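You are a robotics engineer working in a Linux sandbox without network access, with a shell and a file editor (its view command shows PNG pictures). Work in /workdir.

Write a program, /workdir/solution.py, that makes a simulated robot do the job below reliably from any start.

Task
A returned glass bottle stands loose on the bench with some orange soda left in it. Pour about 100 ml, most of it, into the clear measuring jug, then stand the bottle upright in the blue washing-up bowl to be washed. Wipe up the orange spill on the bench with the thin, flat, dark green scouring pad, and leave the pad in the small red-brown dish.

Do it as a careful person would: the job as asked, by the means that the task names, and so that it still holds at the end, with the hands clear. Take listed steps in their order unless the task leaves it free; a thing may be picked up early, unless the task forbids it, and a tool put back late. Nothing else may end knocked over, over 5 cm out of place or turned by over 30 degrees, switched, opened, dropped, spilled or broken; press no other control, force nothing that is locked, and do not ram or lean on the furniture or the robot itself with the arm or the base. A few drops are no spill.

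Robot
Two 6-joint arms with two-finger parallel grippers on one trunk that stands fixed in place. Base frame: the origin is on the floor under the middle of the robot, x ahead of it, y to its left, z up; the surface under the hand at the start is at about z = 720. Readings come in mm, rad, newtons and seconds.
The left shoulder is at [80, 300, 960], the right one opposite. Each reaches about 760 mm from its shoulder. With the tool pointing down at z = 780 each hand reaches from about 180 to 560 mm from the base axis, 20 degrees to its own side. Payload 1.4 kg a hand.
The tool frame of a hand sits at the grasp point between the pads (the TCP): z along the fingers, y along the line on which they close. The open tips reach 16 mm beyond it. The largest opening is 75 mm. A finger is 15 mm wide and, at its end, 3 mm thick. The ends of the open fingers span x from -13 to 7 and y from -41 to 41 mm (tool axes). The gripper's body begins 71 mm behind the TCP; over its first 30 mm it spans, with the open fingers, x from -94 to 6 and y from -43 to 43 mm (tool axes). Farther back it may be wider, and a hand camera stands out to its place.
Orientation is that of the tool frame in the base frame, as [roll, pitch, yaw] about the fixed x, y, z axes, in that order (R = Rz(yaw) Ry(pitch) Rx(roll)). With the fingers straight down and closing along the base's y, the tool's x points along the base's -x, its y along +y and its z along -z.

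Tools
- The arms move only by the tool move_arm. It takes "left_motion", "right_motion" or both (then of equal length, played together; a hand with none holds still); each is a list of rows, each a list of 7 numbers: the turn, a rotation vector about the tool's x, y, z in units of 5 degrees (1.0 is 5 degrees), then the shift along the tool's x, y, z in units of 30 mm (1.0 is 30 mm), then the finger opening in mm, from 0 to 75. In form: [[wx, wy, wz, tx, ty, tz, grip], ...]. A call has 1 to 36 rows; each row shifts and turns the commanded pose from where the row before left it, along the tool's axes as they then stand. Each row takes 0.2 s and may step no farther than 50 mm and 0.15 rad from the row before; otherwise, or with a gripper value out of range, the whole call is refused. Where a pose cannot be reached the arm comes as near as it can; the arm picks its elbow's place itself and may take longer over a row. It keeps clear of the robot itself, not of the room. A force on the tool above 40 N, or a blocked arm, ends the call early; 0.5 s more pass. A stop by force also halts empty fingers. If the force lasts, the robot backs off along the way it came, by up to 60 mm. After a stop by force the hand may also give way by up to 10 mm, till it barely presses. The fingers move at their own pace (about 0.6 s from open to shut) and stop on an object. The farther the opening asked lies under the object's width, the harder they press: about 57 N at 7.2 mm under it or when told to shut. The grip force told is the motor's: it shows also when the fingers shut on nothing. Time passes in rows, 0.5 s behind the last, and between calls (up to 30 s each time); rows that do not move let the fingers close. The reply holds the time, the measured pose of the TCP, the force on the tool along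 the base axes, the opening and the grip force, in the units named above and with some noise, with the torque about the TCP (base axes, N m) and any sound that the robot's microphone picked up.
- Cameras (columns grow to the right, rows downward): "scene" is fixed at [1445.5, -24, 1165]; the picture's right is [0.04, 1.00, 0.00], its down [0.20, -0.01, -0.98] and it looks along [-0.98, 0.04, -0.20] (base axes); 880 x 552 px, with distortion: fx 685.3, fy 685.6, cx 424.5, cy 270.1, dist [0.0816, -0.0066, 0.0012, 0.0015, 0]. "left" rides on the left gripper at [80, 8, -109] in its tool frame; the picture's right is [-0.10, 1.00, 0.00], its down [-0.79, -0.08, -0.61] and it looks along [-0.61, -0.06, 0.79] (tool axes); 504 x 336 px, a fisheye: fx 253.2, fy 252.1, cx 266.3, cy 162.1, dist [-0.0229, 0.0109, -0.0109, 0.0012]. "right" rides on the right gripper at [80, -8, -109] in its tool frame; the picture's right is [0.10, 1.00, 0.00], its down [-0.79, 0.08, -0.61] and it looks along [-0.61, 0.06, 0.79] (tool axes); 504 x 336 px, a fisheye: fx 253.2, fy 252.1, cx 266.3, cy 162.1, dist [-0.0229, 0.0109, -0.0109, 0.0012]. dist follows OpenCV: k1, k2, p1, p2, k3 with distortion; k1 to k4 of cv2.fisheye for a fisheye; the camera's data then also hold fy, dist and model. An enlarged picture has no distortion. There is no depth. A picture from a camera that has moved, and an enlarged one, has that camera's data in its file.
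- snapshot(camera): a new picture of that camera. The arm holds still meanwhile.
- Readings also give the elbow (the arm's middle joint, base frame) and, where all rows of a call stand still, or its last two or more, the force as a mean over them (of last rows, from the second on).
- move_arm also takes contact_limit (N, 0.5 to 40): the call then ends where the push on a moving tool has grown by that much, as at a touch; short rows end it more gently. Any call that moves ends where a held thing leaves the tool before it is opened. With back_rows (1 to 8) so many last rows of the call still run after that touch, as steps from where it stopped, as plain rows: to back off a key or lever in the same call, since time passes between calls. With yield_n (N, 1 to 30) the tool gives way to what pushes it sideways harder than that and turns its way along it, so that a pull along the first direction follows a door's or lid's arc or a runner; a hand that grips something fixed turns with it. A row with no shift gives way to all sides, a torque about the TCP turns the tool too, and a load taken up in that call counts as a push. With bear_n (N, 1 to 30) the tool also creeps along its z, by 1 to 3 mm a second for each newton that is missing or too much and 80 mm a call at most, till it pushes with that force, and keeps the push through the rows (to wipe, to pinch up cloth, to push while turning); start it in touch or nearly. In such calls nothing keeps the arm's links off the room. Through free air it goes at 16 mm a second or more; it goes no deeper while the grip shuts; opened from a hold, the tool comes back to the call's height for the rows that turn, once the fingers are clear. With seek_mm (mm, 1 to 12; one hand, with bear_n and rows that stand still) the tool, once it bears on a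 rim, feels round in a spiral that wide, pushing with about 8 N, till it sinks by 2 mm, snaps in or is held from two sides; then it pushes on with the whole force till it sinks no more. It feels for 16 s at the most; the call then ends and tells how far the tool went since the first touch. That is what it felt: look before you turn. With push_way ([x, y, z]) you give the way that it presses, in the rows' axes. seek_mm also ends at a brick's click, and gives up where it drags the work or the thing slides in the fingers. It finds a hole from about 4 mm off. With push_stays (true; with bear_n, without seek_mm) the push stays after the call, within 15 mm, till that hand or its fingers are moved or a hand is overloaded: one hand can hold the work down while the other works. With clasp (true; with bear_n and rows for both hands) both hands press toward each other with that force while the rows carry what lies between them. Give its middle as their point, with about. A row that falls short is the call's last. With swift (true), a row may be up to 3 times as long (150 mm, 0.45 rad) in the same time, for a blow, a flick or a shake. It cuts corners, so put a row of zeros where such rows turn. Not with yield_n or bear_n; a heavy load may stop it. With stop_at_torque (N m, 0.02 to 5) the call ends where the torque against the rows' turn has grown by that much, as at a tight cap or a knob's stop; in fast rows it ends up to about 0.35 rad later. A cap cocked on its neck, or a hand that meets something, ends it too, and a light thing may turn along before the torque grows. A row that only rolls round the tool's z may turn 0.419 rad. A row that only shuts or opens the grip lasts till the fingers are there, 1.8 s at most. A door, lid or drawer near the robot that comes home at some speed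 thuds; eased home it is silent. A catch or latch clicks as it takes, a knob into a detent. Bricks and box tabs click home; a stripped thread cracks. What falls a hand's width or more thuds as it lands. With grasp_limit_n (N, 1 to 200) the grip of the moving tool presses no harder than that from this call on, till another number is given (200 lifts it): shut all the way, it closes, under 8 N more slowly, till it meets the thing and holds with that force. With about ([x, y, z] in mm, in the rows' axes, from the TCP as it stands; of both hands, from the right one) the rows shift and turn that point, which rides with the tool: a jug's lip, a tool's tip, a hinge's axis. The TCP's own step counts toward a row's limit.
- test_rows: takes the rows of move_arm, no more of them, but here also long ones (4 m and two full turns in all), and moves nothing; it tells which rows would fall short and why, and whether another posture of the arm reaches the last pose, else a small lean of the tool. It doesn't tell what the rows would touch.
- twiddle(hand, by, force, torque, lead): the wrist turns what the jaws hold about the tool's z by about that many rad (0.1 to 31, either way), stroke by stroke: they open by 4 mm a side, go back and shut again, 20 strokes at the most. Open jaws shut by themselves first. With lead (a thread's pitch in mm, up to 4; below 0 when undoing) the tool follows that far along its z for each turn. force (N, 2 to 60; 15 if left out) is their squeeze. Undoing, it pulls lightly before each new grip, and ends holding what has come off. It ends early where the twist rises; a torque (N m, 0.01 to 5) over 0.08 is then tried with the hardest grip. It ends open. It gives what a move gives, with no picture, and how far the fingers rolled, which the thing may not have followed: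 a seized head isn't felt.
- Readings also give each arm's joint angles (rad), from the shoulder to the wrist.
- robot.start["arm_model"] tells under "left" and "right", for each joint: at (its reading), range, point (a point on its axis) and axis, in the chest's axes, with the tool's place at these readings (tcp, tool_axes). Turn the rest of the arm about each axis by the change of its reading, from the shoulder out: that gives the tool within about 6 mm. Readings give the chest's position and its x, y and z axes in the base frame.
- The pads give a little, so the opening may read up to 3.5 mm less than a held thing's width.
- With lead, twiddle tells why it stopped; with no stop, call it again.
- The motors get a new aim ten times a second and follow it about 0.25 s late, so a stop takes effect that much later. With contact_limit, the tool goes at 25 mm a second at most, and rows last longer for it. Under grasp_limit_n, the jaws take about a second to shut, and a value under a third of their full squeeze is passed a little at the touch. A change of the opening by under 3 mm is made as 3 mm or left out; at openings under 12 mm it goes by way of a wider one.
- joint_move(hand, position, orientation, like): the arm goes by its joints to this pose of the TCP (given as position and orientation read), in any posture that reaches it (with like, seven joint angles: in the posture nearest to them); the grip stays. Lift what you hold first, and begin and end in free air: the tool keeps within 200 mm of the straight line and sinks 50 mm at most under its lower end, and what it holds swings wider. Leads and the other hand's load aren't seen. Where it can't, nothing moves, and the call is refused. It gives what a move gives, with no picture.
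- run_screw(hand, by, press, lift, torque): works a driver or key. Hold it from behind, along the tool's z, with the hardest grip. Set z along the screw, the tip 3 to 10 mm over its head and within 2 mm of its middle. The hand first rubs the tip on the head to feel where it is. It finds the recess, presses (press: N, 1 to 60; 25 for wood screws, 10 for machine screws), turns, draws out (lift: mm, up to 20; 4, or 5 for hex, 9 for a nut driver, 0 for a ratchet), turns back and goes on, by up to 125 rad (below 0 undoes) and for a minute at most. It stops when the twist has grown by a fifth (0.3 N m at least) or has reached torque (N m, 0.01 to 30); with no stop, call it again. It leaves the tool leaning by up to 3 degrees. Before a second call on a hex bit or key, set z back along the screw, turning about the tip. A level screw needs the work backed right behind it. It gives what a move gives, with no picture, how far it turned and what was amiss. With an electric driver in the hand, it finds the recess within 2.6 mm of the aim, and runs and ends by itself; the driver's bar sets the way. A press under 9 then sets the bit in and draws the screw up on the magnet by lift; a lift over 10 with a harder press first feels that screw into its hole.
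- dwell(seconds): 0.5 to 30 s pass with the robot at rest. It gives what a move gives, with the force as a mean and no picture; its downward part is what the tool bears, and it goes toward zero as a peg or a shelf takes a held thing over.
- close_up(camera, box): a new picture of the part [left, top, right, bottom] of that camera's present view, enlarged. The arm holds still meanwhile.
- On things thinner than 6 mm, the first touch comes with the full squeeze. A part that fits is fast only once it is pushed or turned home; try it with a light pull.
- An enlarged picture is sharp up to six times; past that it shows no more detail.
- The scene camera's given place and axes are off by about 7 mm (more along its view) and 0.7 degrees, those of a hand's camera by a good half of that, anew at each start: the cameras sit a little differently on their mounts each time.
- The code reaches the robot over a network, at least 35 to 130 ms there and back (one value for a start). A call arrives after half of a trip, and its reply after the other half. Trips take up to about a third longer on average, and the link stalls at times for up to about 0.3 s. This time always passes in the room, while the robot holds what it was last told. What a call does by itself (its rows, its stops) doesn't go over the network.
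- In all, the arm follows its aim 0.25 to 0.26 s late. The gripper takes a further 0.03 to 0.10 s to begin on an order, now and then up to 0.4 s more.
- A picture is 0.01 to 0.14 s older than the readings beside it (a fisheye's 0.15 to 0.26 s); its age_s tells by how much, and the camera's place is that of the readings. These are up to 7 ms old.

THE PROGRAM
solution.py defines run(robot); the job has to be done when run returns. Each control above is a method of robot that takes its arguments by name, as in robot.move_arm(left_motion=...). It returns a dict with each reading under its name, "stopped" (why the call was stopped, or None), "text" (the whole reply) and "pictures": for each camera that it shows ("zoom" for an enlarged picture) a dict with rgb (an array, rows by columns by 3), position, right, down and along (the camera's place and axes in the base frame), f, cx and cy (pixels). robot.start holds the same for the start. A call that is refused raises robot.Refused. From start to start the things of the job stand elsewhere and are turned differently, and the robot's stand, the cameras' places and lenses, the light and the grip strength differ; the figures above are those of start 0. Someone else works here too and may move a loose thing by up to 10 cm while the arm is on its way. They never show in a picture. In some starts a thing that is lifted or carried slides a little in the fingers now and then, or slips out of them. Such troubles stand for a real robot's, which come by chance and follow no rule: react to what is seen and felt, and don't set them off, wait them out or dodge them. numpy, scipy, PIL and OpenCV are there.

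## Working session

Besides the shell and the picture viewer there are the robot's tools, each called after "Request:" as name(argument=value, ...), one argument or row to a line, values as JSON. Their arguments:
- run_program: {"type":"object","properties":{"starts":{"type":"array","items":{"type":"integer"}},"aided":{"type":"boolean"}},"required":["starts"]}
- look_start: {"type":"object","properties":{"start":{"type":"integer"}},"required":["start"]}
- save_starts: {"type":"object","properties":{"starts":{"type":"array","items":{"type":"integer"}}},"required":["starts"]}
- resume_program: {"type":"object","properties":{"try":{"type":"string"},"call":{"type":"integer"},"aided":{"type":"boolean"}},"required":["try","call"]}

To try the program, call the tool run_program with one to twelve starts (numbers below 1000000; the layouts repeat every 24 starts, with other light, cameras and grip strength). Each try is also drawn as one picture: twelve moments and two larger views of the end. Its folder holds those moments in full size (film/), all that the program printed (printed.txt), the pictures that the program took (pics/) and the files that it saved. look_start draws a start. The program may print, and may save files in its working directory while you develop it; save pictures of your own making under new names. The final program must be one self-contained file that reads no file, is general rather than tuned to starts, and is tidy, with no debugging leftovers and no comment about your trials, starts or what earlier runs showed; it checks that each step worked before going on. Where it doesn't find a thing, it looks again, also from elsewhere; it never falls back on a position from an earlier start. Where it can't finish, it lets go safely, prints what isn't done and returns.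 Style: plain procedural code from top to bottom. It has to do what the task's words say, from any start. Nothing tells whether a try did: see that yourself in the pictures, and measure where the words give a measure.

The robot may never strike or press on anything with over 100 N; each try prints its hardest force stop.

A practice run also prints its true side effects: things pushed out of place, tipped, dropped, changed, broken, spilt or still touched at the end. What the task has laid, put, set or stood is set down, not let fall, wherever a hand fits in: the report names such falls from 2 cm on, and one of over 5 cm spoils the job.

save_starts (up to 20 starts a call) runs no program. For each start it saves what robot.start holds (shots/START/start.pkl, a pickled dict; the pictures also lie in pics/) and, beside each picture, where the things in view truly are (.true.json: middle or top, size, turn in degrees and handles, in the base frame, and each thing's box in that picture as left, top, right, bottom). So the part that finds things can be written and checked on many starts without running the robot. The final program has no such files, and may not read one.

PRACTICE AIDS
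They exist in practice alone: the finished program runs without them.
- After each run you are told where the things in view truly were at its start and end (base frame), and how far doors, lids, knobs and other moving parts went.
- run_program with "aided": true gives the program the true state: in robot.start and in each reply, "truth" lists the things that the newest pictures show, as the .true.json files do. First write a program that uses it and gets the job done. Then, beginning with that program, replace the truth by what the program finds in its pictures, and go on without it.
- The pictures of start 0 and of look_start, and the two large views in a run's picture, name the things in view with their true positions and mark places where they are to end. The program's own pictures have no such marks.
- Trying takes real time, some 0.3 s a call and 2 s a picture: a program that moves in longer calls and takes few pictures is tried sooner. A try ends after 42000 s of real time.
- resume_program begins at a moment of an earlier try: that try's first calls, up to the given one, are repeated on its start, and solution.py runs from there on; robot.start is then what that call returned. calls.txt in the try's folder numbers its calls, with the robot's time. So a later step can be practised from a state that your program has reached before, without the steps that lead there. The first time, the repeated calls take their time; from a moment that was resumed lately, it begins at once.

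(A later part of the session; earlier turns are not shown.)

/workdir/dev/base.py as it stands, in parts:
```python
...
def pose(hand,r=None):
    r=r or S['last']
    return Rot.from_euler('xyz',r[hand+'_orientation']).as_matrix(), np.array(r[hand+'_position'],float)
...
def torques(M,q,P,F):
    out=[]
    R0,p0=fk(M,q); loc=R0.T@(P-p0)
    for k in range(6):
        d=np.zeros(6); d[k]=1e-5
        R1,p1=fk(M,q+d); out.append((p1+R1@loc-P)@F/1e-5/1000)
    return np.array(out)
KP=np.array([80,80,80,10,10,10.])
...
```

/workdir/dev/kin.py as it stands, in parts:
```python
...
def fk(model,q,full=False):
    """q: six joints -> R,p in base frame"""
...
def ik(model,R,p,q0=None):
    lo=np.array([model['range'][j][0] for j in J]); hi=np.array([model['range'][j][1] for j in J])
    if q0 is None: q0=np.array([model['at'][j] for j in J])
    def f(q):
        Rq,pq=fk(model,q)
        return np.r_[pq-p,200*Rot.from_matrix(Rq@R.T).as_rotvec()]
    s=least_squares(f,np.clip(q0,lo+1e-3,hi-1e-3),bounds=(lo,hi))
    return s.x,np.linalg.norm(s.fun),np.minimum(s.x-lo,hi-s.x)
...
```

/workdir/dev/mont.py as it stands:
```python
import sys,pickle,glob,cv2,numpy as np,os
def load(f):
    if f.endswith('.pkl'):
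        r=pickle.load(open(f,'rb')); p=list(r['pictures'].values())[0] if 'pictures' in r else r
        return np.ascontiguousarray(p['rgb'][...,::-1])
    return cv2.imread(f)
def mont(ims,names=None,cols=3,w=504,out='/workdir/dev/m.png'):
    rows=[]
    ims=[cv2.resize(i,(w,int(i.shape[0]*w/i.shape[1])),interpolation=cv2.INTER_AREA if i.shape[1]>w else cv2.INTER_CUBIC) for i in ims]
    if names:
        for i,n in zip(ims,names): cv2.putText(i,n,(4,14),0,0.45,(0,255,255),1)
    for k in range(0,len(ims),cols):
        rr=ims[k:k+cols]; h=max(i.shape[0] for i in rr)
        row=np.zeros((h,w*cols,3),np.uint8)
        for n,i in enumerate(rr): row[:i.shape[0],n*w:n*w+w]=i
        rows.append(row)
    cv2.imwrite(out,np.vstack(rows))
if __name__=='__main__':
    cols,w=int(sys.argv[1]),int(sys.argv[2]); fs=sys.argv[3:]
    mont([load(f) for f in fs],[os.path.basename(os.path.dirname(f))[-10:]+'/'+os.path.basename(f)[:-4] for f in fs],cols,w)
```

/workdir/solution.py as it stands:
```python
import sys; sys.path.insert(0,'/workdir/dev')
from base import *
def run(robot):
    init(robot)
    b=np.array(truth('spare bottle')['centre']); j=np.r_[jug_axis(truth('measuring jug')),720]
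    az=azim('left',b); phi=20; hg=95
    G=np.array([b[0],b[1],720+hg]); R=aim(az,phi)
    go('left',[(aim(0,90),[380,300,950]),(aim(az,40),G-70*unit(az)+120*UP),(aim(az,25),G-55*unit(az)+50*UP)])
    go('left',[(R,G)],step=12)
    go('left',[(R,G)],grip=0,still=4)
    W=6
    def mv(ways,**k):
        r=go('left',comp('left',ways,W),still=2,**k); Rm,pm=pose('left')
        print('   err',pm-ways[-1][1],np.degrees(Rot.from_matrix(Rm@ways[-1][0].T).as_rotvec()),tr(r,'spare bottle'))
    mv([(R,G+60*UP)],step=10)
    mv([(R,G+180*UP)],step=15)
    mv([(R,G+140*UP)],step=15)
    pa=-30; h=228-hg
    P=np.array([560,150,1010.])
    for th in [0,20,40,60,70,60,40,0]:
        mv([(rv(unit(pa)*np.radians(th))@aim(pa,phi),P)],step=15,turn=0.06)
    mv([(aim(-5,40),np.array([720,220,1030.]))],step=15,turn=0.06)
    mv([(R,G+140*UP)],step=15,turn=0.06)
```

Request:
run_program(
  starts=[21],
  aided=true,
)

```text
start 21: the program ran to its end; ended at 42 s after 16 calls; force stops 0; side effects: loose bottle is still touched; picture: runs/006_start21/film.png
truly, at the start (base frame, mm): spare bottle middle [424.0, 119.0, 834.0], turned 91.0 degrees; measuring jug middle [710.0, -3.0, 792.0], turned -45.0 degrees; washing up bowl middle [806.0, 240.0, 795.0], turned -45.0 degrees; scouring pad middle [689.0, -175.0, 723.0], its own corners [[714.0, -99.0, 723.0], [614.0, -174.0, 723.0], [663.0, -248.0, 725.0], [762.0, -173.0, 723.0]], 100% lying open; soap dish middle [426.0, -258.0, 735.0], turned 109.0 degrees; clean bottle middle [388.0, -455.0, 842.0], turned 83.0 degrees; clean bottle middle [325.0, -489.0, 842.0], turned -36.0 degrees; clean bottle middle [421.0, -518.0, 842.0], turned 111.0 degrees; marble opener middle [258.0, -428.0, 729.0], turned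 -176.0 degrees; clean bottle middle [359.0, -550.0, 842.0], turned -13.0 degrees; clean bottle middle [454.0, -578.0, 842.0], turned 124.0 degrees; clean bottle middle [394.0, -612.0, 842.0], turned -57.0 degrees; clean bottle middle [487.0, -637.0, 842.0], turned 122.0 degrees; clean bottle middle [331.0, -644.0, 842.0], turned -65.0 degrees; clean bottle crate middle [379.0, -658.0, 895.0], turned -61.0 degrees; clean bottle middle [425.0, -672.0, 842.0], turned -14.0 degrees
truly, at the end (base frame, mm): spare bottle middle [429.0, 120.0, 976.0], turned 90.0 degrees; measuring jug middle [710.0, -3.0, 792.0], turned -45.0 degrees; washing up bowl middle [806.0, 240.0, 795.0], turned -45.0 degrees; scouring pad middle [689.0, -175.0, 723.0], its own corners [[714.0, -99.0, 723.0], [614.0, -174.0, 723.0], [663.0, -248.0, 725.0], [762.0, -173.0, 723.0]], 100% lying open; soap dish middle [426.0, -258.0, 735.0], turned 109.0 degrees; clean bottle middle [388.0, -455.0, 842.0], turned 83.0 degrees; clean bottle middle [325.0, -489.0, 842.0], turned -36.0 degrees; clean bottle middle [421.0, -518.0, 842.0], turned 111.0 degrees; marble opener middle [258.0, -428.0, 729.0], turned -176.0 degrees; clean bottle middle [359.0, -550.0, 842.0], turned -13.0 degrees; clean bottle middle [454.0, -578.0, 842.0], turned 124.0 degrees; clean bottle middle [394.0, -612.0, 842.0], turned -57.0 degrees; clean bottle middle [487.0, -637.0, 842.0], turned 122.0 degrees; clean bottle middle [331.0, -644.0, 842.0], turned -65.0 degrees; clean bottle crate middle [379.0, -658.0, 895.0], turned -61.0 degrees; clean bottle middle [425.0, -672.0, 842.0], turned -14.0 degrees
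1150.0]}
t=23.0 left p=[ 562.7  149.3 1017.1] dp=[ -9.12   2.15 -58.04] dR=[ 2.64 10.42 -0.4 ] F=[2.8, -0.6, -5.1] w=57.8 gf=56.6 []
   err [ 2.7 -0.7  7.1] [-0.61 -0.74 -0.16] {'name': 'spare bottle', 'centre': [557.0, 136.0, 1029.0], 'size': [59.0, 56.0, 228.0], 'yaw': 93.0, 'tilt': 40, 'foot_top_z': [916.0, 1141.0]}
t=25.2 left p=[ 561.6  149.4 1021.9] dp=[ -5.59   0.88 -51.87] dR=[ 2.51  9.77 -0.32] F=[0.1, -0.8, -3.2] w=57.8 gf=57.2 []
   err [ 1.6 -0.6 11.9] [-1.   -1.08  0.07] {'name': 'spare bottle', 'centre': [554.0, 131.0, 1027.0], 'size': [59.0, 56.0, 228.0], 'yaw': 105.0, 'tilt': 60, 'foot_top_z': [935.0, 1118.0]}
t=26.8 left p=[ 561.9  149.3 1022.6] dp=[ -2.61   0.08 -49.95] dR=[ 2.65  9.46 -0.28] F=[0.6, 0.4, -2.2] w=57.8 gf=56.8 []
   err [ 1.9 -0.7 12.6] [-0.93 -1.2   0.08] {'name': 'spare bottle', 'centre': [554.0, 129.0, 1023.0], 'size': [59.0, 56.0, 228.0], 'yaw': 115.0, 'tilt': 70, 'foot_top_z': [947.0, 1099.0]}
t=28.4 left p=[ 560.6  149.6 1002.7] dp=[ -6.59   1.08 -71.07] dR=[ 4.08 11.25 -0.25] F=[0.0, -0.5, -8.9] w=57.8 gf=56.5 []
   err [ 0.6 -0.4 -7.3] [0.58 0.4  0.04] {'name': 'spare bottle', 'centre': [553.0, 129.0, 1006.0], 'size': [59.0, 56.0, 228.0], 'yaw': 103.0, 'tilt': 60, 'foot_top_z': [916.0, 1096.0]}
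t=30.6 left p=[ 561.5  148.8 1005.4] dp=[-10.32   1.65 -69.74] dR=[ 3.64 11.13  0.02] F=[0.4, -0.6, -8.9] w=57.8 gf=57.0 []
   err [ 1.5 -1.2 -4.6] [ 0.43 -0.04  0.18] {'name': 'spare bottle', 'centre': [555.0, 133.0, 1016.0], 'size': [59.0, 56.0, 228.0], 'yaw': 92.0, 'tilt': 40, 'foot_top_z': [904.0, 1128.0]}
t=33.9 left p=[ 559.7  149.2 1015.8] dp=[-14.91   3.81 -54.53] dR=[2.59 9.64 0.53] F=[-4.6, -0.2, -6.3] w=57.8 gf=56.7 []
   err [-0.3 -0.8  5.8] [ 0.18 -1.13 -0.04] {'name': 'spare bottle', 'centre': [560.0, 149.0, 1035.0], 'size': [59.0, 56.0, 228.0], 'yaw': 87.0, 'tilt': 1, 'foot_top_z': [920.0, 1149.0]}
t=37.2 left p=[ 707.4  219.2 1036. ] dp=[-12.61  -1.04 -51.2 ] dR=[ 1.39  8.76 -0.56] F=[-5.1, 0.2, -6.6] w=57.8 gf=56.8 []
   err [-12.6  -0.8   6. ] [-0.62 -7.21 -0.63] {'name': 'spare bottle', 'centre': [712.0, 219.0, 1052.0], 'size': [59.0, 56.0, 228.0], 'yaw': 111.0, 'tilt': 13, 'foot_top_z': [932.0, 1172.0]}
t=42.4 left p=[427.4 118.6 957.5] dp=[-14.49   8.49 -50.53] dR=[ 4.25  9.81 -0.22] F=[3.7, -1.5, -4.1] w=57.8 gf=57.0 []
   err [ 3.4 -0.4  2.5] [-0.53  0.24 -0.17] {'name': 'spare bottle', 'centre': [429.0, 120.0, 976.0], 'size': [59.0, 56.0, 228.0], 'yaw': 90.0, 'tilt': 0, 'foot_top_z': [862.0, 1090.0]}
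```

```bash
cd /workdir; cat > dev/t3.py <<'E'
import pickle,sys; sys.path.insert(0,'/workdir/dev')
from base import *
np.set_printoptions(precision=3,suppress=True,linewidth=190)
s=pickle.load(open('/workdir/shots/21/start.pkl','rb')); M=s['arm_model']['left']
L=pickle.load(open('/workdir/runs/006_start21/log.pkl','rb'))
qp=None
for h,(R,p),r in L:
    q=np.array(r['left_joint angles'])[J]; qc,_,_=ik(M,R,p,q)
    Rm,pm=fk(M,q); t=torques(M,q,pm,np.array([0,0,-6.]))*(r['left_finger_force']>10)
    print(q-qc-t/KP, np.sign(q-qp) if qp is not None else '', t); qp=q
E
python3 dev/t3.py
```

```text
[ 0.002 -0.005 -0.007  0.005  0.     0.002]  [ 0.  0.  0.  0.  0. -0.]
[-0.004 -0.006  0.01   0.001 -0.002 -0.   ] [-1.  1. -1. -1. -1. -1.] [0. 0. 0. 0. 0. 0.]
[-0.    -0.034 -0.011 -0.123 -0.005  0.002] [ 1.  0. -1.  1. -1.  1.] [ 0.     2.304  1.508  1.26   0.002 -0.001]
[-0.004  0.008  0.006 -0.023 -0.004 -0.   ] [-1. -1. -1.  1.  1. -1.] [ 0.     2.32   1.993  1.271  0.001 -0.   ]
[-0.002  0.008  0.003 -0.016 -0.005 -0.   ] [ 1. -1. -1.  1. -1.  0.] [ 0.     2.329  2.653  1.268  0.002 -0.   ]
[-0.002 -0.009 -0.013  0.006 -0.005 -0.   ] [ 0.  1.  1. -1.  0.  0.] [ 0.     2.334  2.537  1.274  0.002 -0.   ]
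[ 0.001 -0.016  0.007 -0.023  0.01   0.006] [-1.  1. -1.  1. -1. -1.] [0.    3.003 2.676 1.242 0.085 0.002]
[-0.004  0.007 -0.012 -0.004 -0.005  0.006] [ 1. -1.  1. -1.  1. -1.] [0.    3.032 2.708 1.297 0.001 0.089]
[-0.003 -0.002 -0.016  0.001 -0.005  0.004] [ 1.  0.  1. -1.  1. -1.] [ 0.     3.022  2.698  1.334 -0.059  0.169]
[-0.    -0.014 -0.017  0.007 -0.002  0.009] [ 1.  1.  1. -1.  1. -1.] [ 0.     2.995  2.609  1.337 -0.065  0.228]
[-0.001 -0.015 -0.017  0.005 -0.002  0.007] [ 1.  1.  1. -1.  1. -1.] [ 0.     2.988  2.538  1.334 -0.046  0.248]
[ 0.003  0.018  0.003 -0.011  0.007 -0.007] [-1. -1. -1.  1. -1.  1.] [-0.     2.986  2.552  1.323 -0.08   0.23 ]
[ 0.004  0.015 -0.    -0.015  0.009 -0.005] [-1. -1. -1.  1. -1.  1.] [ 0.     3.014  2.663  1.322 -0.067  0.171]
[ 0.004 -0.011  0.003 -0.013  0.008 -0.006] [-1. -1. -1.  1. -1.  1.] [0.    3.004 2.669 1.235 0.087 0.004]
[ 0.003 -0.039  0.051 -0.041 -0.001 -0.006] [-1.  1. -1.  1.  1.  1.] [ 0.     3.795  2.442  1.068 -0.013  0.001]
[-0.009  0.007 -0.017  0.009 -0.012  0.005] [ 1. -1.  1. -1. -1. -1.] [ 0.     2.339  2.517  1.264  0.004 -0.002]
```

```bash
cd /workdir
mkdir -p src; cat > src/arm.py <<'E'
# ---------------------------------------------------------------- arm model

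def turn(vector):
    """Rotation matrix of a rotation vector."""
    return cv2.Rodrigues(np.asarray(vector, float))[0]


def turn_between(first, second):
    """Rotation vector (base axes) that takes one orientation to another."""
    return Rotation.from_matrix(second @ first.T).as_rotvec()


def heading(degrees):
    return np.array([np.cos(np.radians(degrees)), np.sin(np.radians(degrees)), 0.0])


def at_height(point, z):
    return np.array([point[0], point[1], z], float)


def pointing(azimuth, pitch):
    """Tool orientation: fingers along this azimuth, pitched down, closing level."""
    along = heading(azimuth) * np.cos(np.radians(pitch)) - UP * np.sin(np.radians(pitch))
    across = heading(azimuth + 90)
    return np.column_stack([np.cross(across, along), across, along])


def bearing(hand, point):
    """Azimuth of a point as seen from the arm's first joint."""
    foot = state[hand]["model"]["point"][0]
    return np.degrees(np.arctan2(point[1] - foot[1], point[0] - foot[0]))


def forward(hand, q):
    """Tool orientation, position and Jacobian at these joint angles."""
    model = state[hand]["model"]
    R, shift = np.eye(3), np.zeros(3)
    axes, points = [], []
    for axis, point, angle in zip(model["axis"], model["point"], q - model["at"]):
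        axes.append(R @ axis)
        points.append(R @ point + shift)
        step = turn(axis * angle)
        shift = shift + R @ (point - step @ point)
        R = R @ step
    p = R @ model["tcp"] + shift
    axes = np.array(axes)
    return R @ model["tool"], p, np.vstack([np.cross(axes, p - np.array(points)).T, axes.T])


def inverse(hand, R, p, q):
    """Joint angles near q for a pose, and by how many mm they miss it."""
    low, high = state[hand]["model"]["range"].T
    weight = np.array([1, 1, 1, 300, 300, 300.0])
    for _ in range(40):
        R_now, p_now, jacobian = forward(hand, q)
        miss = np.r_[p - p_now, turn_between(R_now, R)] * weight
        if np.linalg.norm(miss) < 0.02:
            break
        A = jacobian * weight[:, None]
        step = np.linalg.solve(A.T @ A + 40 * np.eye(6), A.T @ miss)
        q = np.clip(q + step * min(1, 0.3 / np.abs(step).max()), low, high)
    return q, np.linalg.norm(miss)


def read_pose(hand):
    reply = state["reply"]
    R = Rotation.from_euler("xyz", reply[hand + "_orientation"]).as_matrix()
    return R, np.array(reply[hand + "_position"], float)


def read_joints(hand):
    return np.array(state["reply"][hand + "_joint angles"])[JOINTS]


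def opening(hand):
    return state["reply"][hand + "_grip_width"]


def set_up(robot):
    state.clear()
    state.update(robot=robot, reply=robot.start)
    chest = np.array(robot.start["chest position"])
    for hand in ("left", "right"):
        given = robot.start["arm_model"][hand]
        model = {key: np.array(given[key], float)[JOINTS] for key in ("at", "range", "point", "axis")}
        model["axis"] /= np.linalg.norm(model["axis"], axis=1, keepdims=True)
        model["point"] += chest
        model["tcp"] = given["tcp"] + chest
        model["tool"] = Rotation.from_matrix(np.array(given["tool_axes"]).T).as_matrix()
        model["range"][2, 0] = ELBOW_STRAIGHT
        R, p = read_pose(hand)
        state[hand] = dict(model=model, sent=(R, p), goal=(R, p), grip=OPEN, force=np.zeros(3),
                           force_at=np.zeros(3), trim=np.zeros(6), lens=robot.start["pictures"][hand])
        lens = state[hand]["lens"]
        state[hand]["mount"] = (R.T @ np.column_stack([lens["right"], lens["down"], lens["along"]]),
                                R.T @ (lens["position"] - p))


# ------------------------------------------------------------------- moving

def command_for(hand, R, p, force, q):
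    """The pose to command so that the soft arm, under this outer force, rests at (R, p)."""
    arm = state[hand]
    q, _ = inverse(hand, R, p, q)
    R_model, p_model, jacobian = forward(hand, q)
    torque = jacobian.T @ np.r_[force, np.cross(R @ arm["force_at"], force)] / 1000
    low, high = arm["model"]["range"].T
    R_sent, p_sent, _ = forward(hand, np.clip(q - torque / STIFFNESS + arm["trim"], low, high))
    return R_sent, p_sent, q


def move(hand, poses, step=25.0, swing=0.1, grip=None, force=None, ramp=0, rest=0, **options):
    """Go through the poses in straight lines.

    force is the outer force on the tool (a load's weight, the bench's push) that the arm is to
    bear; a change of it is spread over the first ramp rows, or else over the whole way.
    Returns why the move was stopped, or None.
    """
    arm = state[hand]
    arm["grip"] = arm["grip"] if grip is None else grip
    R0, p0 = arm["goal"]
    path = [(R0, p0)] * ramp
    for R1, p1 in poses:
        spin = turn_between(R0, R1)
        count = int(max(1, np.ceil(np.linalg.norm(p1 - p0) / step), np.ceil(np.linalg.norm(spin) / swing)))
        path += [(turn(spin * k / count) @ R0, p0 + (p1 - p0) * k / count) for k in range(1, count + 1)]
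        R0, p0 = R1, p1
    before = arm["force"]
    arm["force"] = before if force is None else np.asarray(force, float)
    q, rows, sent = read_joints(hand), [], []
    R0, p0 = arm["sent"]
    for k, (R, p) in enumerate(path):
        share = min(1, (k + 1) / (ramp or len(path)))
        R1, p1, q = command_for(hand, R, p, before + share * (arm["force"] - before), q)
        spin, shift = turn_between(R0, R1), p1 - p0
        count = int(max(1, np.ceil(np.linalg.norm(shift) / 45), np.ceil(np.linalg.norm(spin) / 0.14)))
        for _ in range(count):
            rows.append([*np.degrees(R0.T @ spin / count) / 5, *(R0.T @ shift / count / 30), arm["grip"]])
            R0, p0 = turn(spin / count) @ R0, p0 + shift / count
            sent.append((R0, p0))
    rows += [[0, 0, 0, 0, 0, 0, arm["grip"]]] * rest
    sent += [(R0, p0)] * rest
    arm["goal"] = path[-1] if path else arm["goal"]
    for k in range(0, len(rows), 36):
        batch = [[float(value) for value in row] for row in rows[k:k + 36]]
        reply = state["reply"] = state["robot"].move_arm(**{hand + "_motion": batch}, **options)
        arm["sent"] = sent[k + len(batch) - 1]
        log_move(hand, reply)  # DEV
        if reply["stopped"]:
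            arm["sent"] = arm["goal"] = read_pose(hand)
            arm["trim"] = np.zeros(6)
            return reply["stopped"]
    return None


def settle(hand, within=2.5, tries=3):
    """Take up what the joints' friction leaves between the goal and the reading."""
    arm = state[hand]
    for _ in range(tries):
        R, p = read_pose(hand)
        R_goal, p_goal = arm["goal"]
        miss = np.r_[p_goal - p, turn_between(R, R_goal)]
        if np.linalg.norm(miss[:3]) < within and np.linalg.norm(miss[3:]) < within / 200:
            return
        q = read_joints(hand)
        R_model, p_model, _ = forward(hand, q)
        wanted, _ = inverse(hand, turn(miss[3:]) @ R_model, p_model + miss[:3], q)
        arm["trim"] = np.clip(arm["trim"] + wanted - q, -TRIM_LIMIT, TRIM_LIMIT)
        move(hand, [arm["goal"]], rest=1)

E
cat > src/head.py <<'E'
import cv2
import numpy as np
from scipy.optimize import least_squares
from scipy.spatial.transform import Rotation

UP = np.array([0.0, 0.0, 1.0])
JOINTS = [0, 1, 3, 4, 5, 6]
STIFFNESS = np.array([80, 80, 80, 10, 10, 10.0])
TRIM_LIMIT = np.array([0.02, 0.05, 0.05, 0.07, 0.04, 0.04])
ELBOW_STRAIGHT = 0.3
OPEN = 75.0
state = {}

E
cat > src/devtools.py <<'E'
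import pickle, sys
np.set_printoptions(precision=2,suppress=True,linewidth=190)
_D={'n':0,'log':[]}
def dlog(*a):
    with open('dev.txt','a') as f: print(*a,file=f)
def tr(name,r=None):
    for t in (r or state['reply']).get('truth',[]):
        if t['name']==name: return t
def brief(t):
    if t is None: return ''
    return f"{t['centre']} tilt {t.get('tilt')} yaw {t.get('yaw')} {t.get('own_corners','')} {t.get('lies_open','')}"
def log_move(hand,r):
    R,p=read_pose(hand); Rg,pg=state[hand]['goal']
    extra=[l[:220] for l in r['text'].split('\n') if not any(l.startswith(a) for a in ('left_','right_','time','chest','left joints','right joints','truth'))]
    dlog(f"t={r['time']} {hand} p={p} err={p-pg} {np.degrees(turn_between(Rg,R))} F={r[hand+'_ft_force']} w={r[hand+'_grip_width']} gf={r[hand+'_finger_force']}",extra or '',brief(tr(_D.get('watch','spare bottle'),r)))
def keep(r,name):
    _D['n']+=1
    pickle.dump({**state['reply'],**r},open(f"v{_D['n']:03d}_{name}.pkl",'wb'))
    dlog(f"   pic v{_D['n']:03d}_{name}")
    return r
def snap(cam,name=''): return keep(state['robot'].snapshot(camera=cam),cam+name)
def zoom(cam,box,name=''): return keep(state['robot'].close_up(camera=cam,box=[int(b) for b in box]),'z'+cam+name)
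def truth(name): return tr(name,state['robot'].start)
def jug_axis(t):
    a=np.radians(t['yaw']); return np.r_[np.array(t['centre'][:2])-26.5*np.array([np.cos(a),np.sin(a)]),720.]
E
cat > src/camera.py <<'E'
# ------------------------------------------------------------------ cameras

def project(picture, points):
    """Pixels of points given in the base frame."""
    d = np.asarray(points, float) - picture["position"]
    x, y, z = d @ picture["right"], d @ picture["down"], d @ picture["along"]
    if picture.get("model") == "fisheye":
        radius = np.hypot(x, y) + 1e-9
        angle = np.arctan2(radius, z)
        scale = angle * np.polyval([*picture["dist"][::-1], 1], np.minimum(angle, 1.3) ** 2) / radius
    else:
        scale = 1 / np.maximum(z, 1e-3)
    return np.stack([picture["f"] * x * scale + picture["cx"],
                     picture.get("fy", picture["f"]) * y * scale + picture["cy"]], -1)


def rays(picture, pixels):
    """Unit directions in the base frame of these pixels."""
    pixels = np.asarray(pixels, float)
    x = (pixels[..., 0] - picture["cx"]) / picture["f"]
    y = (pixels[..., 1] - picture["cy"]) / picture.get("fy", picture["f"])
    z = np.ones_like(x)
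    if picture.get("model") == "fisheye":
        radius = angle = np.hypot(x, y) + 1e-9
        for _ in range(6):
            angle = radius / np.polyval([*picture["dist"][::-1], 1], np.minimum(angle, 1.3) ** 2)
        x, y, z = x * np.sin(angle) / radius, y * np.sin(angle) / radius, np.cos(angle)
    d = x[..., None] * picture["right"] + y[..., None] * picture["down"] + z[..., None] * picture["along"]
    return d / np.linalg.norm(d, axis=-1, keepdims=True)


def on_level(picture, pixels, z):
    """Where the rays of these pixels meet the level plane at height z."""
    d = rays(picture, pixels)
    reach = (z - picture["position"][2]) / np.minimum(d[..., 2], -1e-3)
    return picture["position"] + reach[..., None] * d


def camera_at(hand, R, p):
    """The data of a hand's camera when the tool has this pose."""
    axes, offset = state[hand]["mount"]
    right, down, along = (R @ axes).T
    return {**state[hand]["lens"], "position": p + R @ offset, "right": right, "down": down, "along": along}

E
cat >> src/devtools.py <<'E'
def zoom_at(cam,P,half,name=''):
    u,v=project(camera_at(cam,*read_pose(cam)),P)
    u=np.clip(u,half,504-half); v=np.clip(v,half,336-half)
    return zoom(cam,[u-half,v-half,u+half,v+half],name)
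def zoom_scene(P,half,name=''):
    u,v=project(state['scene'],P)
    u=np.clip(u,half*1.6,880-half*1.6); v=np.clip(v,half,552-half)
    return zoom('scene',[u-half*1.6,v-half,u+half*1.6,v+half],name)
E
cat > exp.sh <<'E'
#!/bin/bash
# build an experiment: exp.sh file.py
cd /workdir; cat src/head.py src/devtools.py src/arm.py src/camera.py "$@" > solution.py; python3 -m py_compile solution.py
E
chmod +x exp.sh; cat > dev/e1.py <<'E'
def run(robot):
    set_up(robot); state['scene']=robot.start['pictures']['scene']
    b=np.array(truth('spare bottle')['centre']); j=jug_axis(truth('measuring jug'))
    az=bearing('left',b); phi=20; hg=95
    G=at_height(b,720+hg); R=pointing(az,phi)
    move('left',[(pointing(0,90),np.array([380,300,950.])),(pointing(az,40),G-70*heading(az)+120*UP),(pointing(az,25),G-55*heading(az)+50*UP)])
    move('left',[(R,G)],step=12); settle('left')
    move('left',[],grip=0,rest=4)
    snap('left')
    move('left',[(R,G+185*UP)],step=15,force=[0,0,-6],ramp=5); settle('left')
    a2=bearing('right',j); O=j-230*heading(a2)+75*UP
    move('right',[(pointing(0,90),np.array([400,-300,920.])),(pointing(a2,45),O+100*UP),(pointing(a2,38),O)])
    pa=-30; h=228-hg
    def pour(th,mouth):
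        T=turn(heading(pa)*np.radians(th)); return T@pointing(pa,phi), mouth-h*T@UP
    M=j+230*UP+10*heading(pa+90)
    R1,p1=pour(80,M)
    move('left',[(pointing(pa,phi),at_height(p1,1010)),(pour(40,M)[0],at_height(p1,1000)),(pour(70,M)[0],at_height(p1,960))],step=15,swing=0.06); settle('left')
    snap('right'); snap('left'); zoom_scene(j+130*UP,120)
    for th in range(74,100,2):
        move('left',[pour(th,M+15*UP*(th<80))],step=15,swing=0.03,rest=2)
        dlog('th',th)
        snap('right',f'_{th}'); snap('left',f'_{th}'); zoom_scene(j+130*UP,120,f'_{th}')
    move('left',[(pour(70,M)[0],at_height(p1,960))],step=15,swing=0.06)
    zoom_at('right',j+10*UP,50)
E
./exp.sh dev/e1.py
```

```text
(no output)
```

Request:
run_program(
  starts=[21],
  aided=true,
)

```text
start 21: the program ran to its end; ended at 64 s after 69 calls; force stops 0; side effects: loose bottle tipped; loose bottle is still touched; picture: runs/007_start21/film.png
truly, at the start (base frame, mm): spare bottle middle [424.0, 119.0, 834.0], turned 91.0 degrees; measuring jug middle [710.0, -3.0, 792.0], turned -45.0 degrees; washing up bowl middle [806.0, 240.0, 795.0], turned -45.0 degrees; scouring pad middle [689.0, -175.0, 723.0], its own corners [[714.0, -99.0, 723.0], [614.0, -174.0, 723.0], [663.0, -248.0, 725.0], [762.0, -173.0, 723.0]], 100% lying open; soap dish middle [426.0, -258.0, 735.0], turned 109.0 degrees; clean bottle middle [388.0, -455.0, 842.0], turned 83.0 degrees; clean bottle middle [325.0, -489.0, 842.0], turned -36.0 degrees; clean bottle middle [421.0, -518.0, 842.0], turned 111.0 degrees; marble opener middle [258.0, -428.0, 729.0], turned -176.0 degrees; clean bottle middle [359.0, -550.0, 842.0], turned -13.0 degrees; clean bottle middle [454.0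, -578.0, 842.0], turned 124.0 degrees; clean bottle middle [394.0, -612.0, 842.0], turned -57.0 degrees; clean bottle middle [487.0, -637.0, 842.0], turned 122.0 degrees; clean bottle middle [331.0, -644.0, 842.0], turned -65.0 degrees; clean bottle crate middle [379.0, -658.0, 895.0], turned -61.0 degrees; clean bottle middle [425.0, -672.0, 842.0], turned -14.0 degrees
truly, at the end (base frame, mm): spare bottle middle [746.0, 118.0, 1003.0], turned 123.0 degrees; measuring jug middle [710.0, -3.0, 792.0], turned -45.0 degrees; washing up bowl middle [806.0, 240.0, 795.0], turned -45.0 degrees; scouring pad middle [689.0, -175.0, 723.0], its own corners [[714.0, -99.0, 723.0], [614.0, -174.0, 723.0], [663.0, -248.0, 725.0], [762.0, -173.0, 723.0]], 100% lying open; soap dish middle [426.0, -258.0, 735.0], turned 109.0 degrees; clean bottle middle [388.0, -455.0, 842.0], turned 83.0 degrees; label scrap middle [1025.0, 28.0, 720.0], its own corners [[1011.0, 38.0, 720.0], [1024.0, 11.0, 720.0], [1038.0, 18.0, 720.0], [1026.0, 45.0, 720.0]], 100% lying open; marble opener middle [258.0, -428.0, 729.0], turned -176.0 degrees; clean bottle middle [325.0, -489.0, 842.0], turned -36.0 degrees; clean bottle middle [421.0, -518.0, 842.0], turned 111.0 degrees
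```

```bash
cd /workdir; grep -v "pic v" runs/007_start21/dev.txt | cut -c1-260; ls runs/007_start21/*.pkl | wc -l; cd runs/007_start21; python3 ../../dev/mont.py 3 560 v*_78.pkl v*_84.pkl v*_90.pkl v*_96.pkl
```

```text
t=3.9 left p=[376.8 141.9 867.3] err=[ 2.04 -1.59  2.3 ] [-0.3  -0.52  0.26] F=[-0.1, 0.9, 4.5] w=75.1 gf=0.1  [424.0, 119.0, 834.0] tilt 0 yaw 91.0  
t=5.9 left p=[421.7 120.3 814.1] err=[-2.3  1.3 -0.9] [0.28 0.55 0.09] F=[-1.7, 0.4, 4.1] w=75.1 gf=0.0  [424.0, 119.0, 834.0] tilt 0 yaw 91.0  
t=6.9 left p=[423.6 119.4 815.6] err=[-0.4  0.4  0.6] [-0.04 -0.06  0.03] F=[-1.2, 1.1, 3.1] w=75.1 gf=0.1  [424.0, 119.0, 834.0] tilt 0 yaw 91.0  
t=8.5 left p=[423.5 118.4 815.7] err=[-0.5 -0.6  0.7] [-0.21 -0.36 -0.26] F=[-2.3, 0.0, 0.5] w=57.8 gf=57.4  [425.0, 120.0, 834.0] tilt 0 yaw 91.0  
t=12.8 left p=[ 429.2  117.3 1000.8] err=[ 5.2 -1.7  0.8] [-0.38 -0.92 -0.15] F=[1.6, 0.4, -11.5] w=57.8 gf=57.1  [428.0, 119.0, 1018.0] tilt 0 yaw 91.0  
t=13.8 left p=[ 426.1  117.8 1002.5] err=[ 2.1 -1.2  2.5] [-0.27 -0.78 -0.27] F=[2.1, -0.3, -7.1] w=57.8 gf=56.8  [425.0, 120.0, 1020.0] tilt 0 yaw 91.0  
t=14.8 left p=[ 423.1  119.  1000.6] err=[-0.9  0.   0.6] [-0.02  0.12  0.26] F=[2.0, 0.7, -6.9] w=57.8 gf=57.1  [423.0, 121.0, 1018.0] tilt 1 yaw 91.0  
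t=18.6 right p=[488.6 -85.6 801.5] err=[3.06 1.51 6.5 ] [ 0.24 -0.36 -0.33] F=[0.2, -1.4, 1.3] w=75.1 gf=0.0  [423.0, 121.0, 1019.0] tilt 1 yaw 91.0  
t=26.5 left p=[755.2 138.2 987.5] err=[-6.55  0.37 27.5 ] [-47.67  30.31   1.66] F=[12.6, -3.1, -3.1] w=57.5 gf=56.5  [752.0, 137.0, 1000.0] tilt 13 yaw 87.0  
t=30.5 left p=[761.7 138.2 986.8] err=[-0.05  0.37 26.8 ] [-0.86 -1.11  0.32] F=[-3.3, 1.6, -2.2] w=57.5 gf=56.7  [753.0, 121.0, 985.0] tilt 69 yaw 114.0  
t=32.0 left p=[753.6 141.2 916.1] err=[ -8.15   3.37 -43.9 ] [1.51 7.55 0.37] F=[-0.5, 0.7, -2.0] w=57.5 gf=56.6 ['stops so far: 1', 'stopped in row 2 (left hand): the arm was blocked; the commanded pose is now the measured one'] [744.0, 123.0, 916.0] tilt 67 
t=34.7 left p=[761.9 134.6 984.1] err=[ 1.71 -0.52 55.76] [-1.89 -8.   -0.18] F=[-7.8, 3.1, -3.3] w=57.5 gf=56.8 ['stops so far: 1'] [753.0, 117.0, 978.0] tilt 76 yaw 127.0  
th 74
t=36.4 left p=[762.7 135.5 984.8] err=[ 1.91 -0.66 51.98] [-1.58 -7.98 -0.21] F=[-7.6, 2.4, -3.4] w=57.5 gf=56.8 ['stops so far: 1'] [753.0, 118.0, 978.0] tilt 78 yaw 130.0  
th 76
t=38.0 left p=[762.5 135.9 988.7] err=[ 1.19 -1.16 51.35] [-1.51 -7.97 -0.29] F=[-7.1, 1.9, -3.9] w=57.5 gf=56.3 ['stops so far: 1'] [754.0, 118.0, 981.0] tilt 80 yaw 133.0  
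th 78
t=39.7 left p=[763.9 136.7 981.5] err=[ 2.15 -1.13 54.6 ] [-1.69 -8.37 -0.36] F=[-12.8, 5.1, -1.8] w=57.5 gf=56.7 ['stops so far: 1'] [755.0, 118.0, 973.0] tilt 83 yaw 136.0  
th 80
t=41.4 left p=[763.5 136.9 982.7] err=[ 1.39 -1.56 51.21] [-1.63 -7.83 -0.44] F=[-7.5, 3.6, -4.6] w=57.5 gf=57.1 ['stops so far: 1'] [755.0, 118.0, 973.0] tilt 84 yaw 138.0  
th 82
t=43.6 left p=[761.2 138.9 929. ] err=[-1.2  -0.05 -7.1 ] [ 0.55  1.66 -0.28] F=[1.5, -0.1, -3.5] w=57.5 gf=56.8 ['stops so far: 2', 'stopped in row 4 (left hand): the arm was blocked; the commanded pose is now the measured one'] [751.0, 119.0, 921.0] tilt 83 
th 84
t=46.2 left p=[757.  139.5 931.3] err=[-5.6   0.2  -9.42] [ 0.21  0.33 -0.26] F=[1.6, -0.7, -3.5] w=57.5 gf=56.5 ['stops so far: 3', 'stopped in row 6 (left hand): the arm was blocked; the commanded pose is now the measured one'] [748.0, 120.0, 922.0] tilt 86 
th 86
t=48.8 left p=[756.5 140.2 931.3] err=[ -6.22   0.69 -14.06] [ 0.37  1.17 -0.24] F=[0.7, -0.1, -2.8] w=57.5 gf=56.2 ['stops so far: 4', 'stopped in row 6 (left hand): the arm was blocked; the commanded pose is now the measured one'] [747.0, 121.0, 921.0] tilt 
th 88
t=51.4 left p=[756.5 141.1 942. ] err=[-6.26  1.52 -8.  ] [ 0.38  0.53 -0.19] F=[-0.4, -0.3, -3.6] w=57.5 gf=56.3 ['stops so far: 5', 'stopped in row 6 (left hand): the arm was blocked; the commanded pose is now the measured one'] [747.0, 121.0, 931.0] tilt 90
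th 90
t=53.9 left p=[758.5 139.8 955.9] err=[-4.22  0.29  1.26] [-0.02 -0.86 -0.23] F=[-0.5, -0.1, -2.8] w=57.5 gf=56.4 ['stops so far: 6', 'stopped in row 6 (left hand): the arm was blocked; the commanded pose is now the measured one'] [749.0, 120.0, 944.0] tilt 92
th 92
t=56.3 left p=[759.2 139.6 959.5] err=[-3.4   0.3   0.22] [ 0.02 -1.33 -0.15] F=[1.0, -0.7, -2.6] w=57.5 gf=56.2 ['stops so far: 7', 'stopped in row 5 (left hand): the arm was blocked; the commanded pose is now the measured one'] [750.0, 120.0, 947.0] tilt 94 
th 94
t=58.7 left p=[756.3 140.6 968. ] err=[-6.1   1.65  4.1 ] [-0.09 -1.42  0.03] F=[1.0, -0.3, -2.8] w=57.5 gf=56.1 ['stops so far: 8', 'stopped in row 5 (left hand): the arm was blocked; the commanded pose is now the measured one'] [748.0, 121.0, 955.0] tilt 96 
th 96
t=61.1 left p=[757.4 139.3 972.4] err=[-4.71  0.84  3.89] [ 0.02 -1.54  0.  ] F=[1.2, -0.5, -1.4] w=57.5 gf=56.1 ['stops so far: 9', 'stopped in row 5 (left hand): the arm was blocked; the commanded pose is now the measured one'] [749.0, 120.0, 958.0] tilt 99 
th 98
t=64.0 left p=[ 756.   138.4 1007.7] err=[-5.75  0.57 47.7 ] [-1.78 -9.08  0.6 ] F=[-6.3, 1.2, -6.5] w=57.5 gf=55.9 ['stops so far: 9'] [746.0, 118.0, 1003.0] tilt 73 yaw 123.0  
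44
```

View /workdir/dev/m.png

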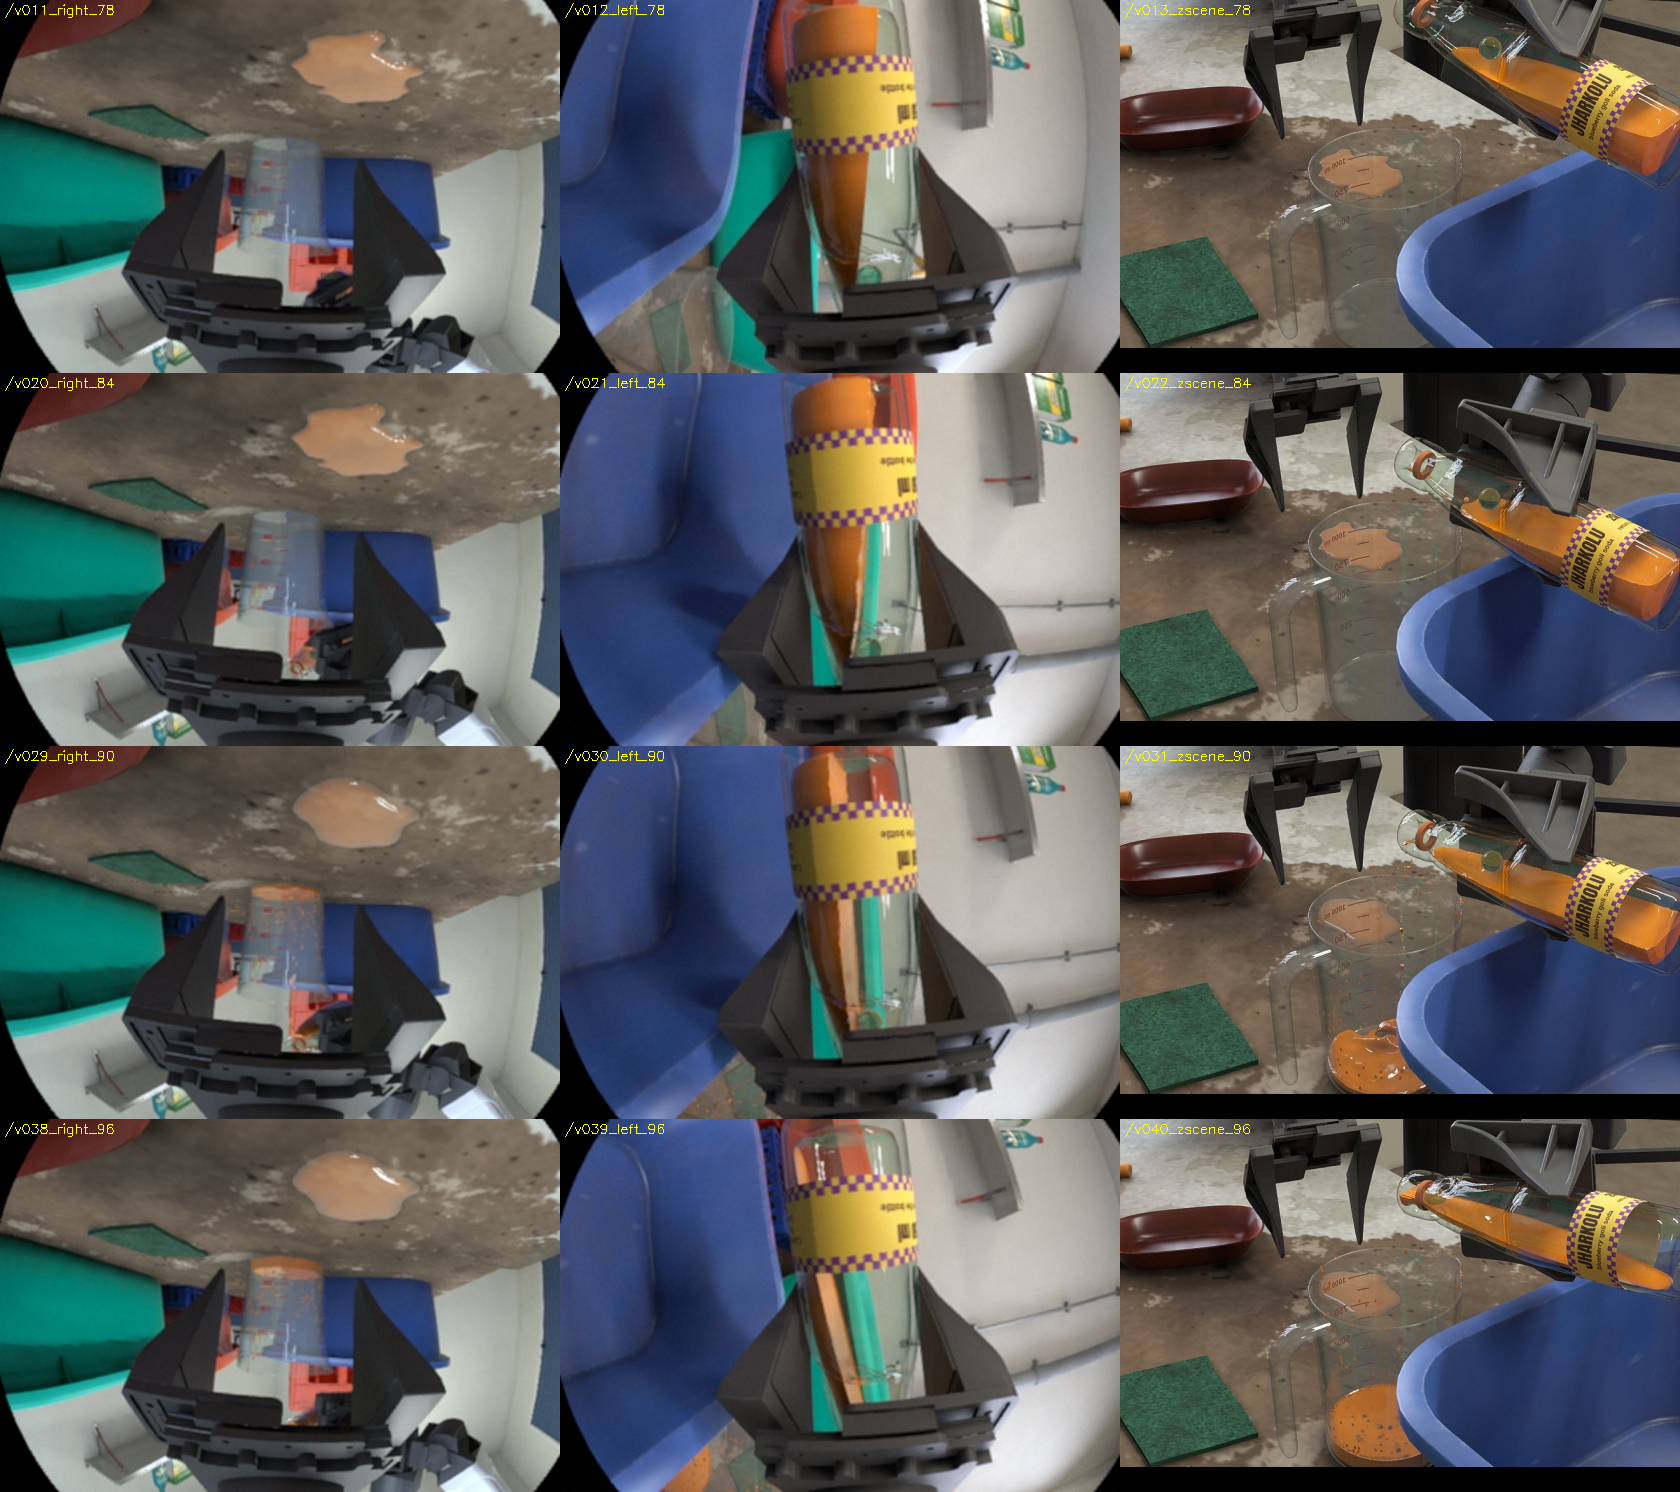

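```bash
cd /workdir
python3 - <<'E'
s=open('src/devtools.py').read()
s=s.replace("""F={r[hand+'_ft_force']} w=""","""lag={p-state[hand]['sent'][1]} {np.degrees(np.linalg.norm(turn_between(state[hand]['sent'][0],R))):.1f} dq={np.round(read_joints(hand)-inverse(hand,*state[hand]['sent'],read_joints(hand))[0],3).tolist()} q3={read_joints(hand)[2]} F={r[hand+'_ft_force']} w=""")
open('src/devtools.py','w').write(s)
E
cat > dev/e2.py <<'E'
def run(robot):
    set_up(robot); state['scene']=robot.start['pictures']['scene']
    b=np.array(truth('spare bottle')['centre']); j=jug_axis(truth('measuring jug'))
    # press tests with the right hand on the bare bench
    for pitch,P in [(45,np.array([560,-300,760.])),(90,np.array([400,-130,760.]))]:
        R=pointing(bearing('right',P),pitch)
        move('right',[(state['right']['goal'][0],at_height(state['right']['goal'][1],880)),(R,P+100*UP),(R,P)],grip=0)
        for F in np.arange(2,26,2):
            dlog('F',F)
            if move('right',[(R,at_height(P,733))],force=[0,0,F],rest=3): break
        state['right']['force']=np.zeros(3)
        move('right',[(R,P+120*UP)])
    az=bearing('left',b); phi=20; hg=95
    G=at_height(b,720+hg); R=pointing(az,phi)
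    move('left',[(pointing(0,90),np.array([380,300,950.])),(pointing(az,40),G-70*heading(az)+120*UP),(pointing(az,25),G-55*heading(az)+50*UP)])
    move('left',[(R,G)],step=12); settle('left')
    move('left',[],grip=0,rest=4)
    move('left',[(R,G+240*UP)],step=15,force=[0,0,-6],ramp=5)
    for x in [560,620,660,700,730,760]:
        for z in [1060,1050,1070]:
            if move('left',[(pointing(-15,phi),np.array([x,150,z*1.]))],step=15,rest=5): return
E
./exp.sh dev/e2.py
```

```text
(no output)
```

Request:
run_program(
  starts=[1],
)

```text
start 1: the program crashed; ended at 0 s after 0 calls; force stops 0; side effects: none; picture: runs/008_start1/film.png
truly, at the start (base frame, mm): spare bottle middle [474.0, 231.0, 834.0], turned -23.0 degrees; measuring jug middle [710.0, 67.0, 792.0], turned -45.0 degrees; washing up bowl middle [806.0, 311.0, 795.0], turned -45.0 degrees; scouring pad middle [689.0, -104.0, 723.0], its own corners [[714.0, -28.0, 723.0], [614.0, -103.0, 723.0], [663.0, -177.0, 725.0], [762.0, -102.0, 723.0]], 100% lying open; soap dish middle [409.0, -170.0, 735.0], turned 61.0 degrees; clean bottle middle [388.0, -384.0, 842.0], turned 83.0 degrees; clean bottle middle [421.0, -447.0, 842.0], turned 111.0 degrees; clean bottle middle [325.0, -418.0, 842.0], turned -36.0 degrees; clean bottle middle [454.0, -508.0, 842.0], turned 124.0 degrees; clean bottle middle [394.0, -541.0, 842.0], turned -57.0 degrees; clean bottle middle [487.0, -566.0, 842.0], turned 122.0 degrees; marble opener middle [258.0, -357.0, 729.0], turned -176.0 degrees; clean bottle middle [425.0, -601.0, 842.0], turned -14.0 degrees; clean bottle crate middle [379.0, -588.0, 895.0], turned -61.0 degrees; clean bottle middle [521.0, -628.0, 842.0],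 turned 99.0 degrees; clean bottle middle [364.0, -634.0, 842.0], turned -26.0 degrees
truly, at the end (base frame, mm): spare bottle middle [474.0, 231.0, 834.0], turned -23.0 degrees; measuring jug middle [710.0, 67.0, 792.0], turned -45.0 degrees; washing up bowl middle [806.0, 311.0, 795.0], turned -45.0 degrees; scouring pad middle [689.0, -104.0, 723.0], its own corners [[714.0, -28.0, 723.0], [614.0, -103.0, 723.0], [663.0, -177.0, 725.0], [762.0, -102.0, 723.0]], 100% lying open; soap dish middle [409.0, -170.0, 735.0], turned 61.0 degrees; clean bottle middle [388.0, -384.0, 842.0], turned 83.0 degrees; clean bottle middle [421.0, -447.0, 842.0], turned 111.0 degrees; clean bottle middle [325.0, -418.0, 842.0], turned -36.0 degrees; clean bottle middle [454.0, -508.0, 842.0], turned 124.0 degrees; clean bottle middle [394.0, -541.0, 842.0], turned -57.0 degrees; clean bottle middle [487.0, -566.0, 842.0], turned 122.0 degrees; marble opener middle [258.0, -357.0, 729.0], turned -176.0 degrees; clean bottle middle [425.0, -601.0, 842.0], turned -14.0 degrees; clean bottle crate middle [379.0, -588.0, 895.0], turned -61.0 degrees; clean bottle middle [521.0, -628.0, 842.0], turned 99.0 degrees; clean bottle middle [364.0, -634.0, 842.0], turned -26.0 degrees
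Traceback (most recent call last):
  File "solution.py", line 263, in run
    b=np.array(truth('spare bottle')['centre']); j=jug_axis(truth('measuring jug'))
               ~~~~~~~~~~~~~~~~~~~~~^^^^^^^^^^
TypeError: 'NoneType' object is not subscriptable
```

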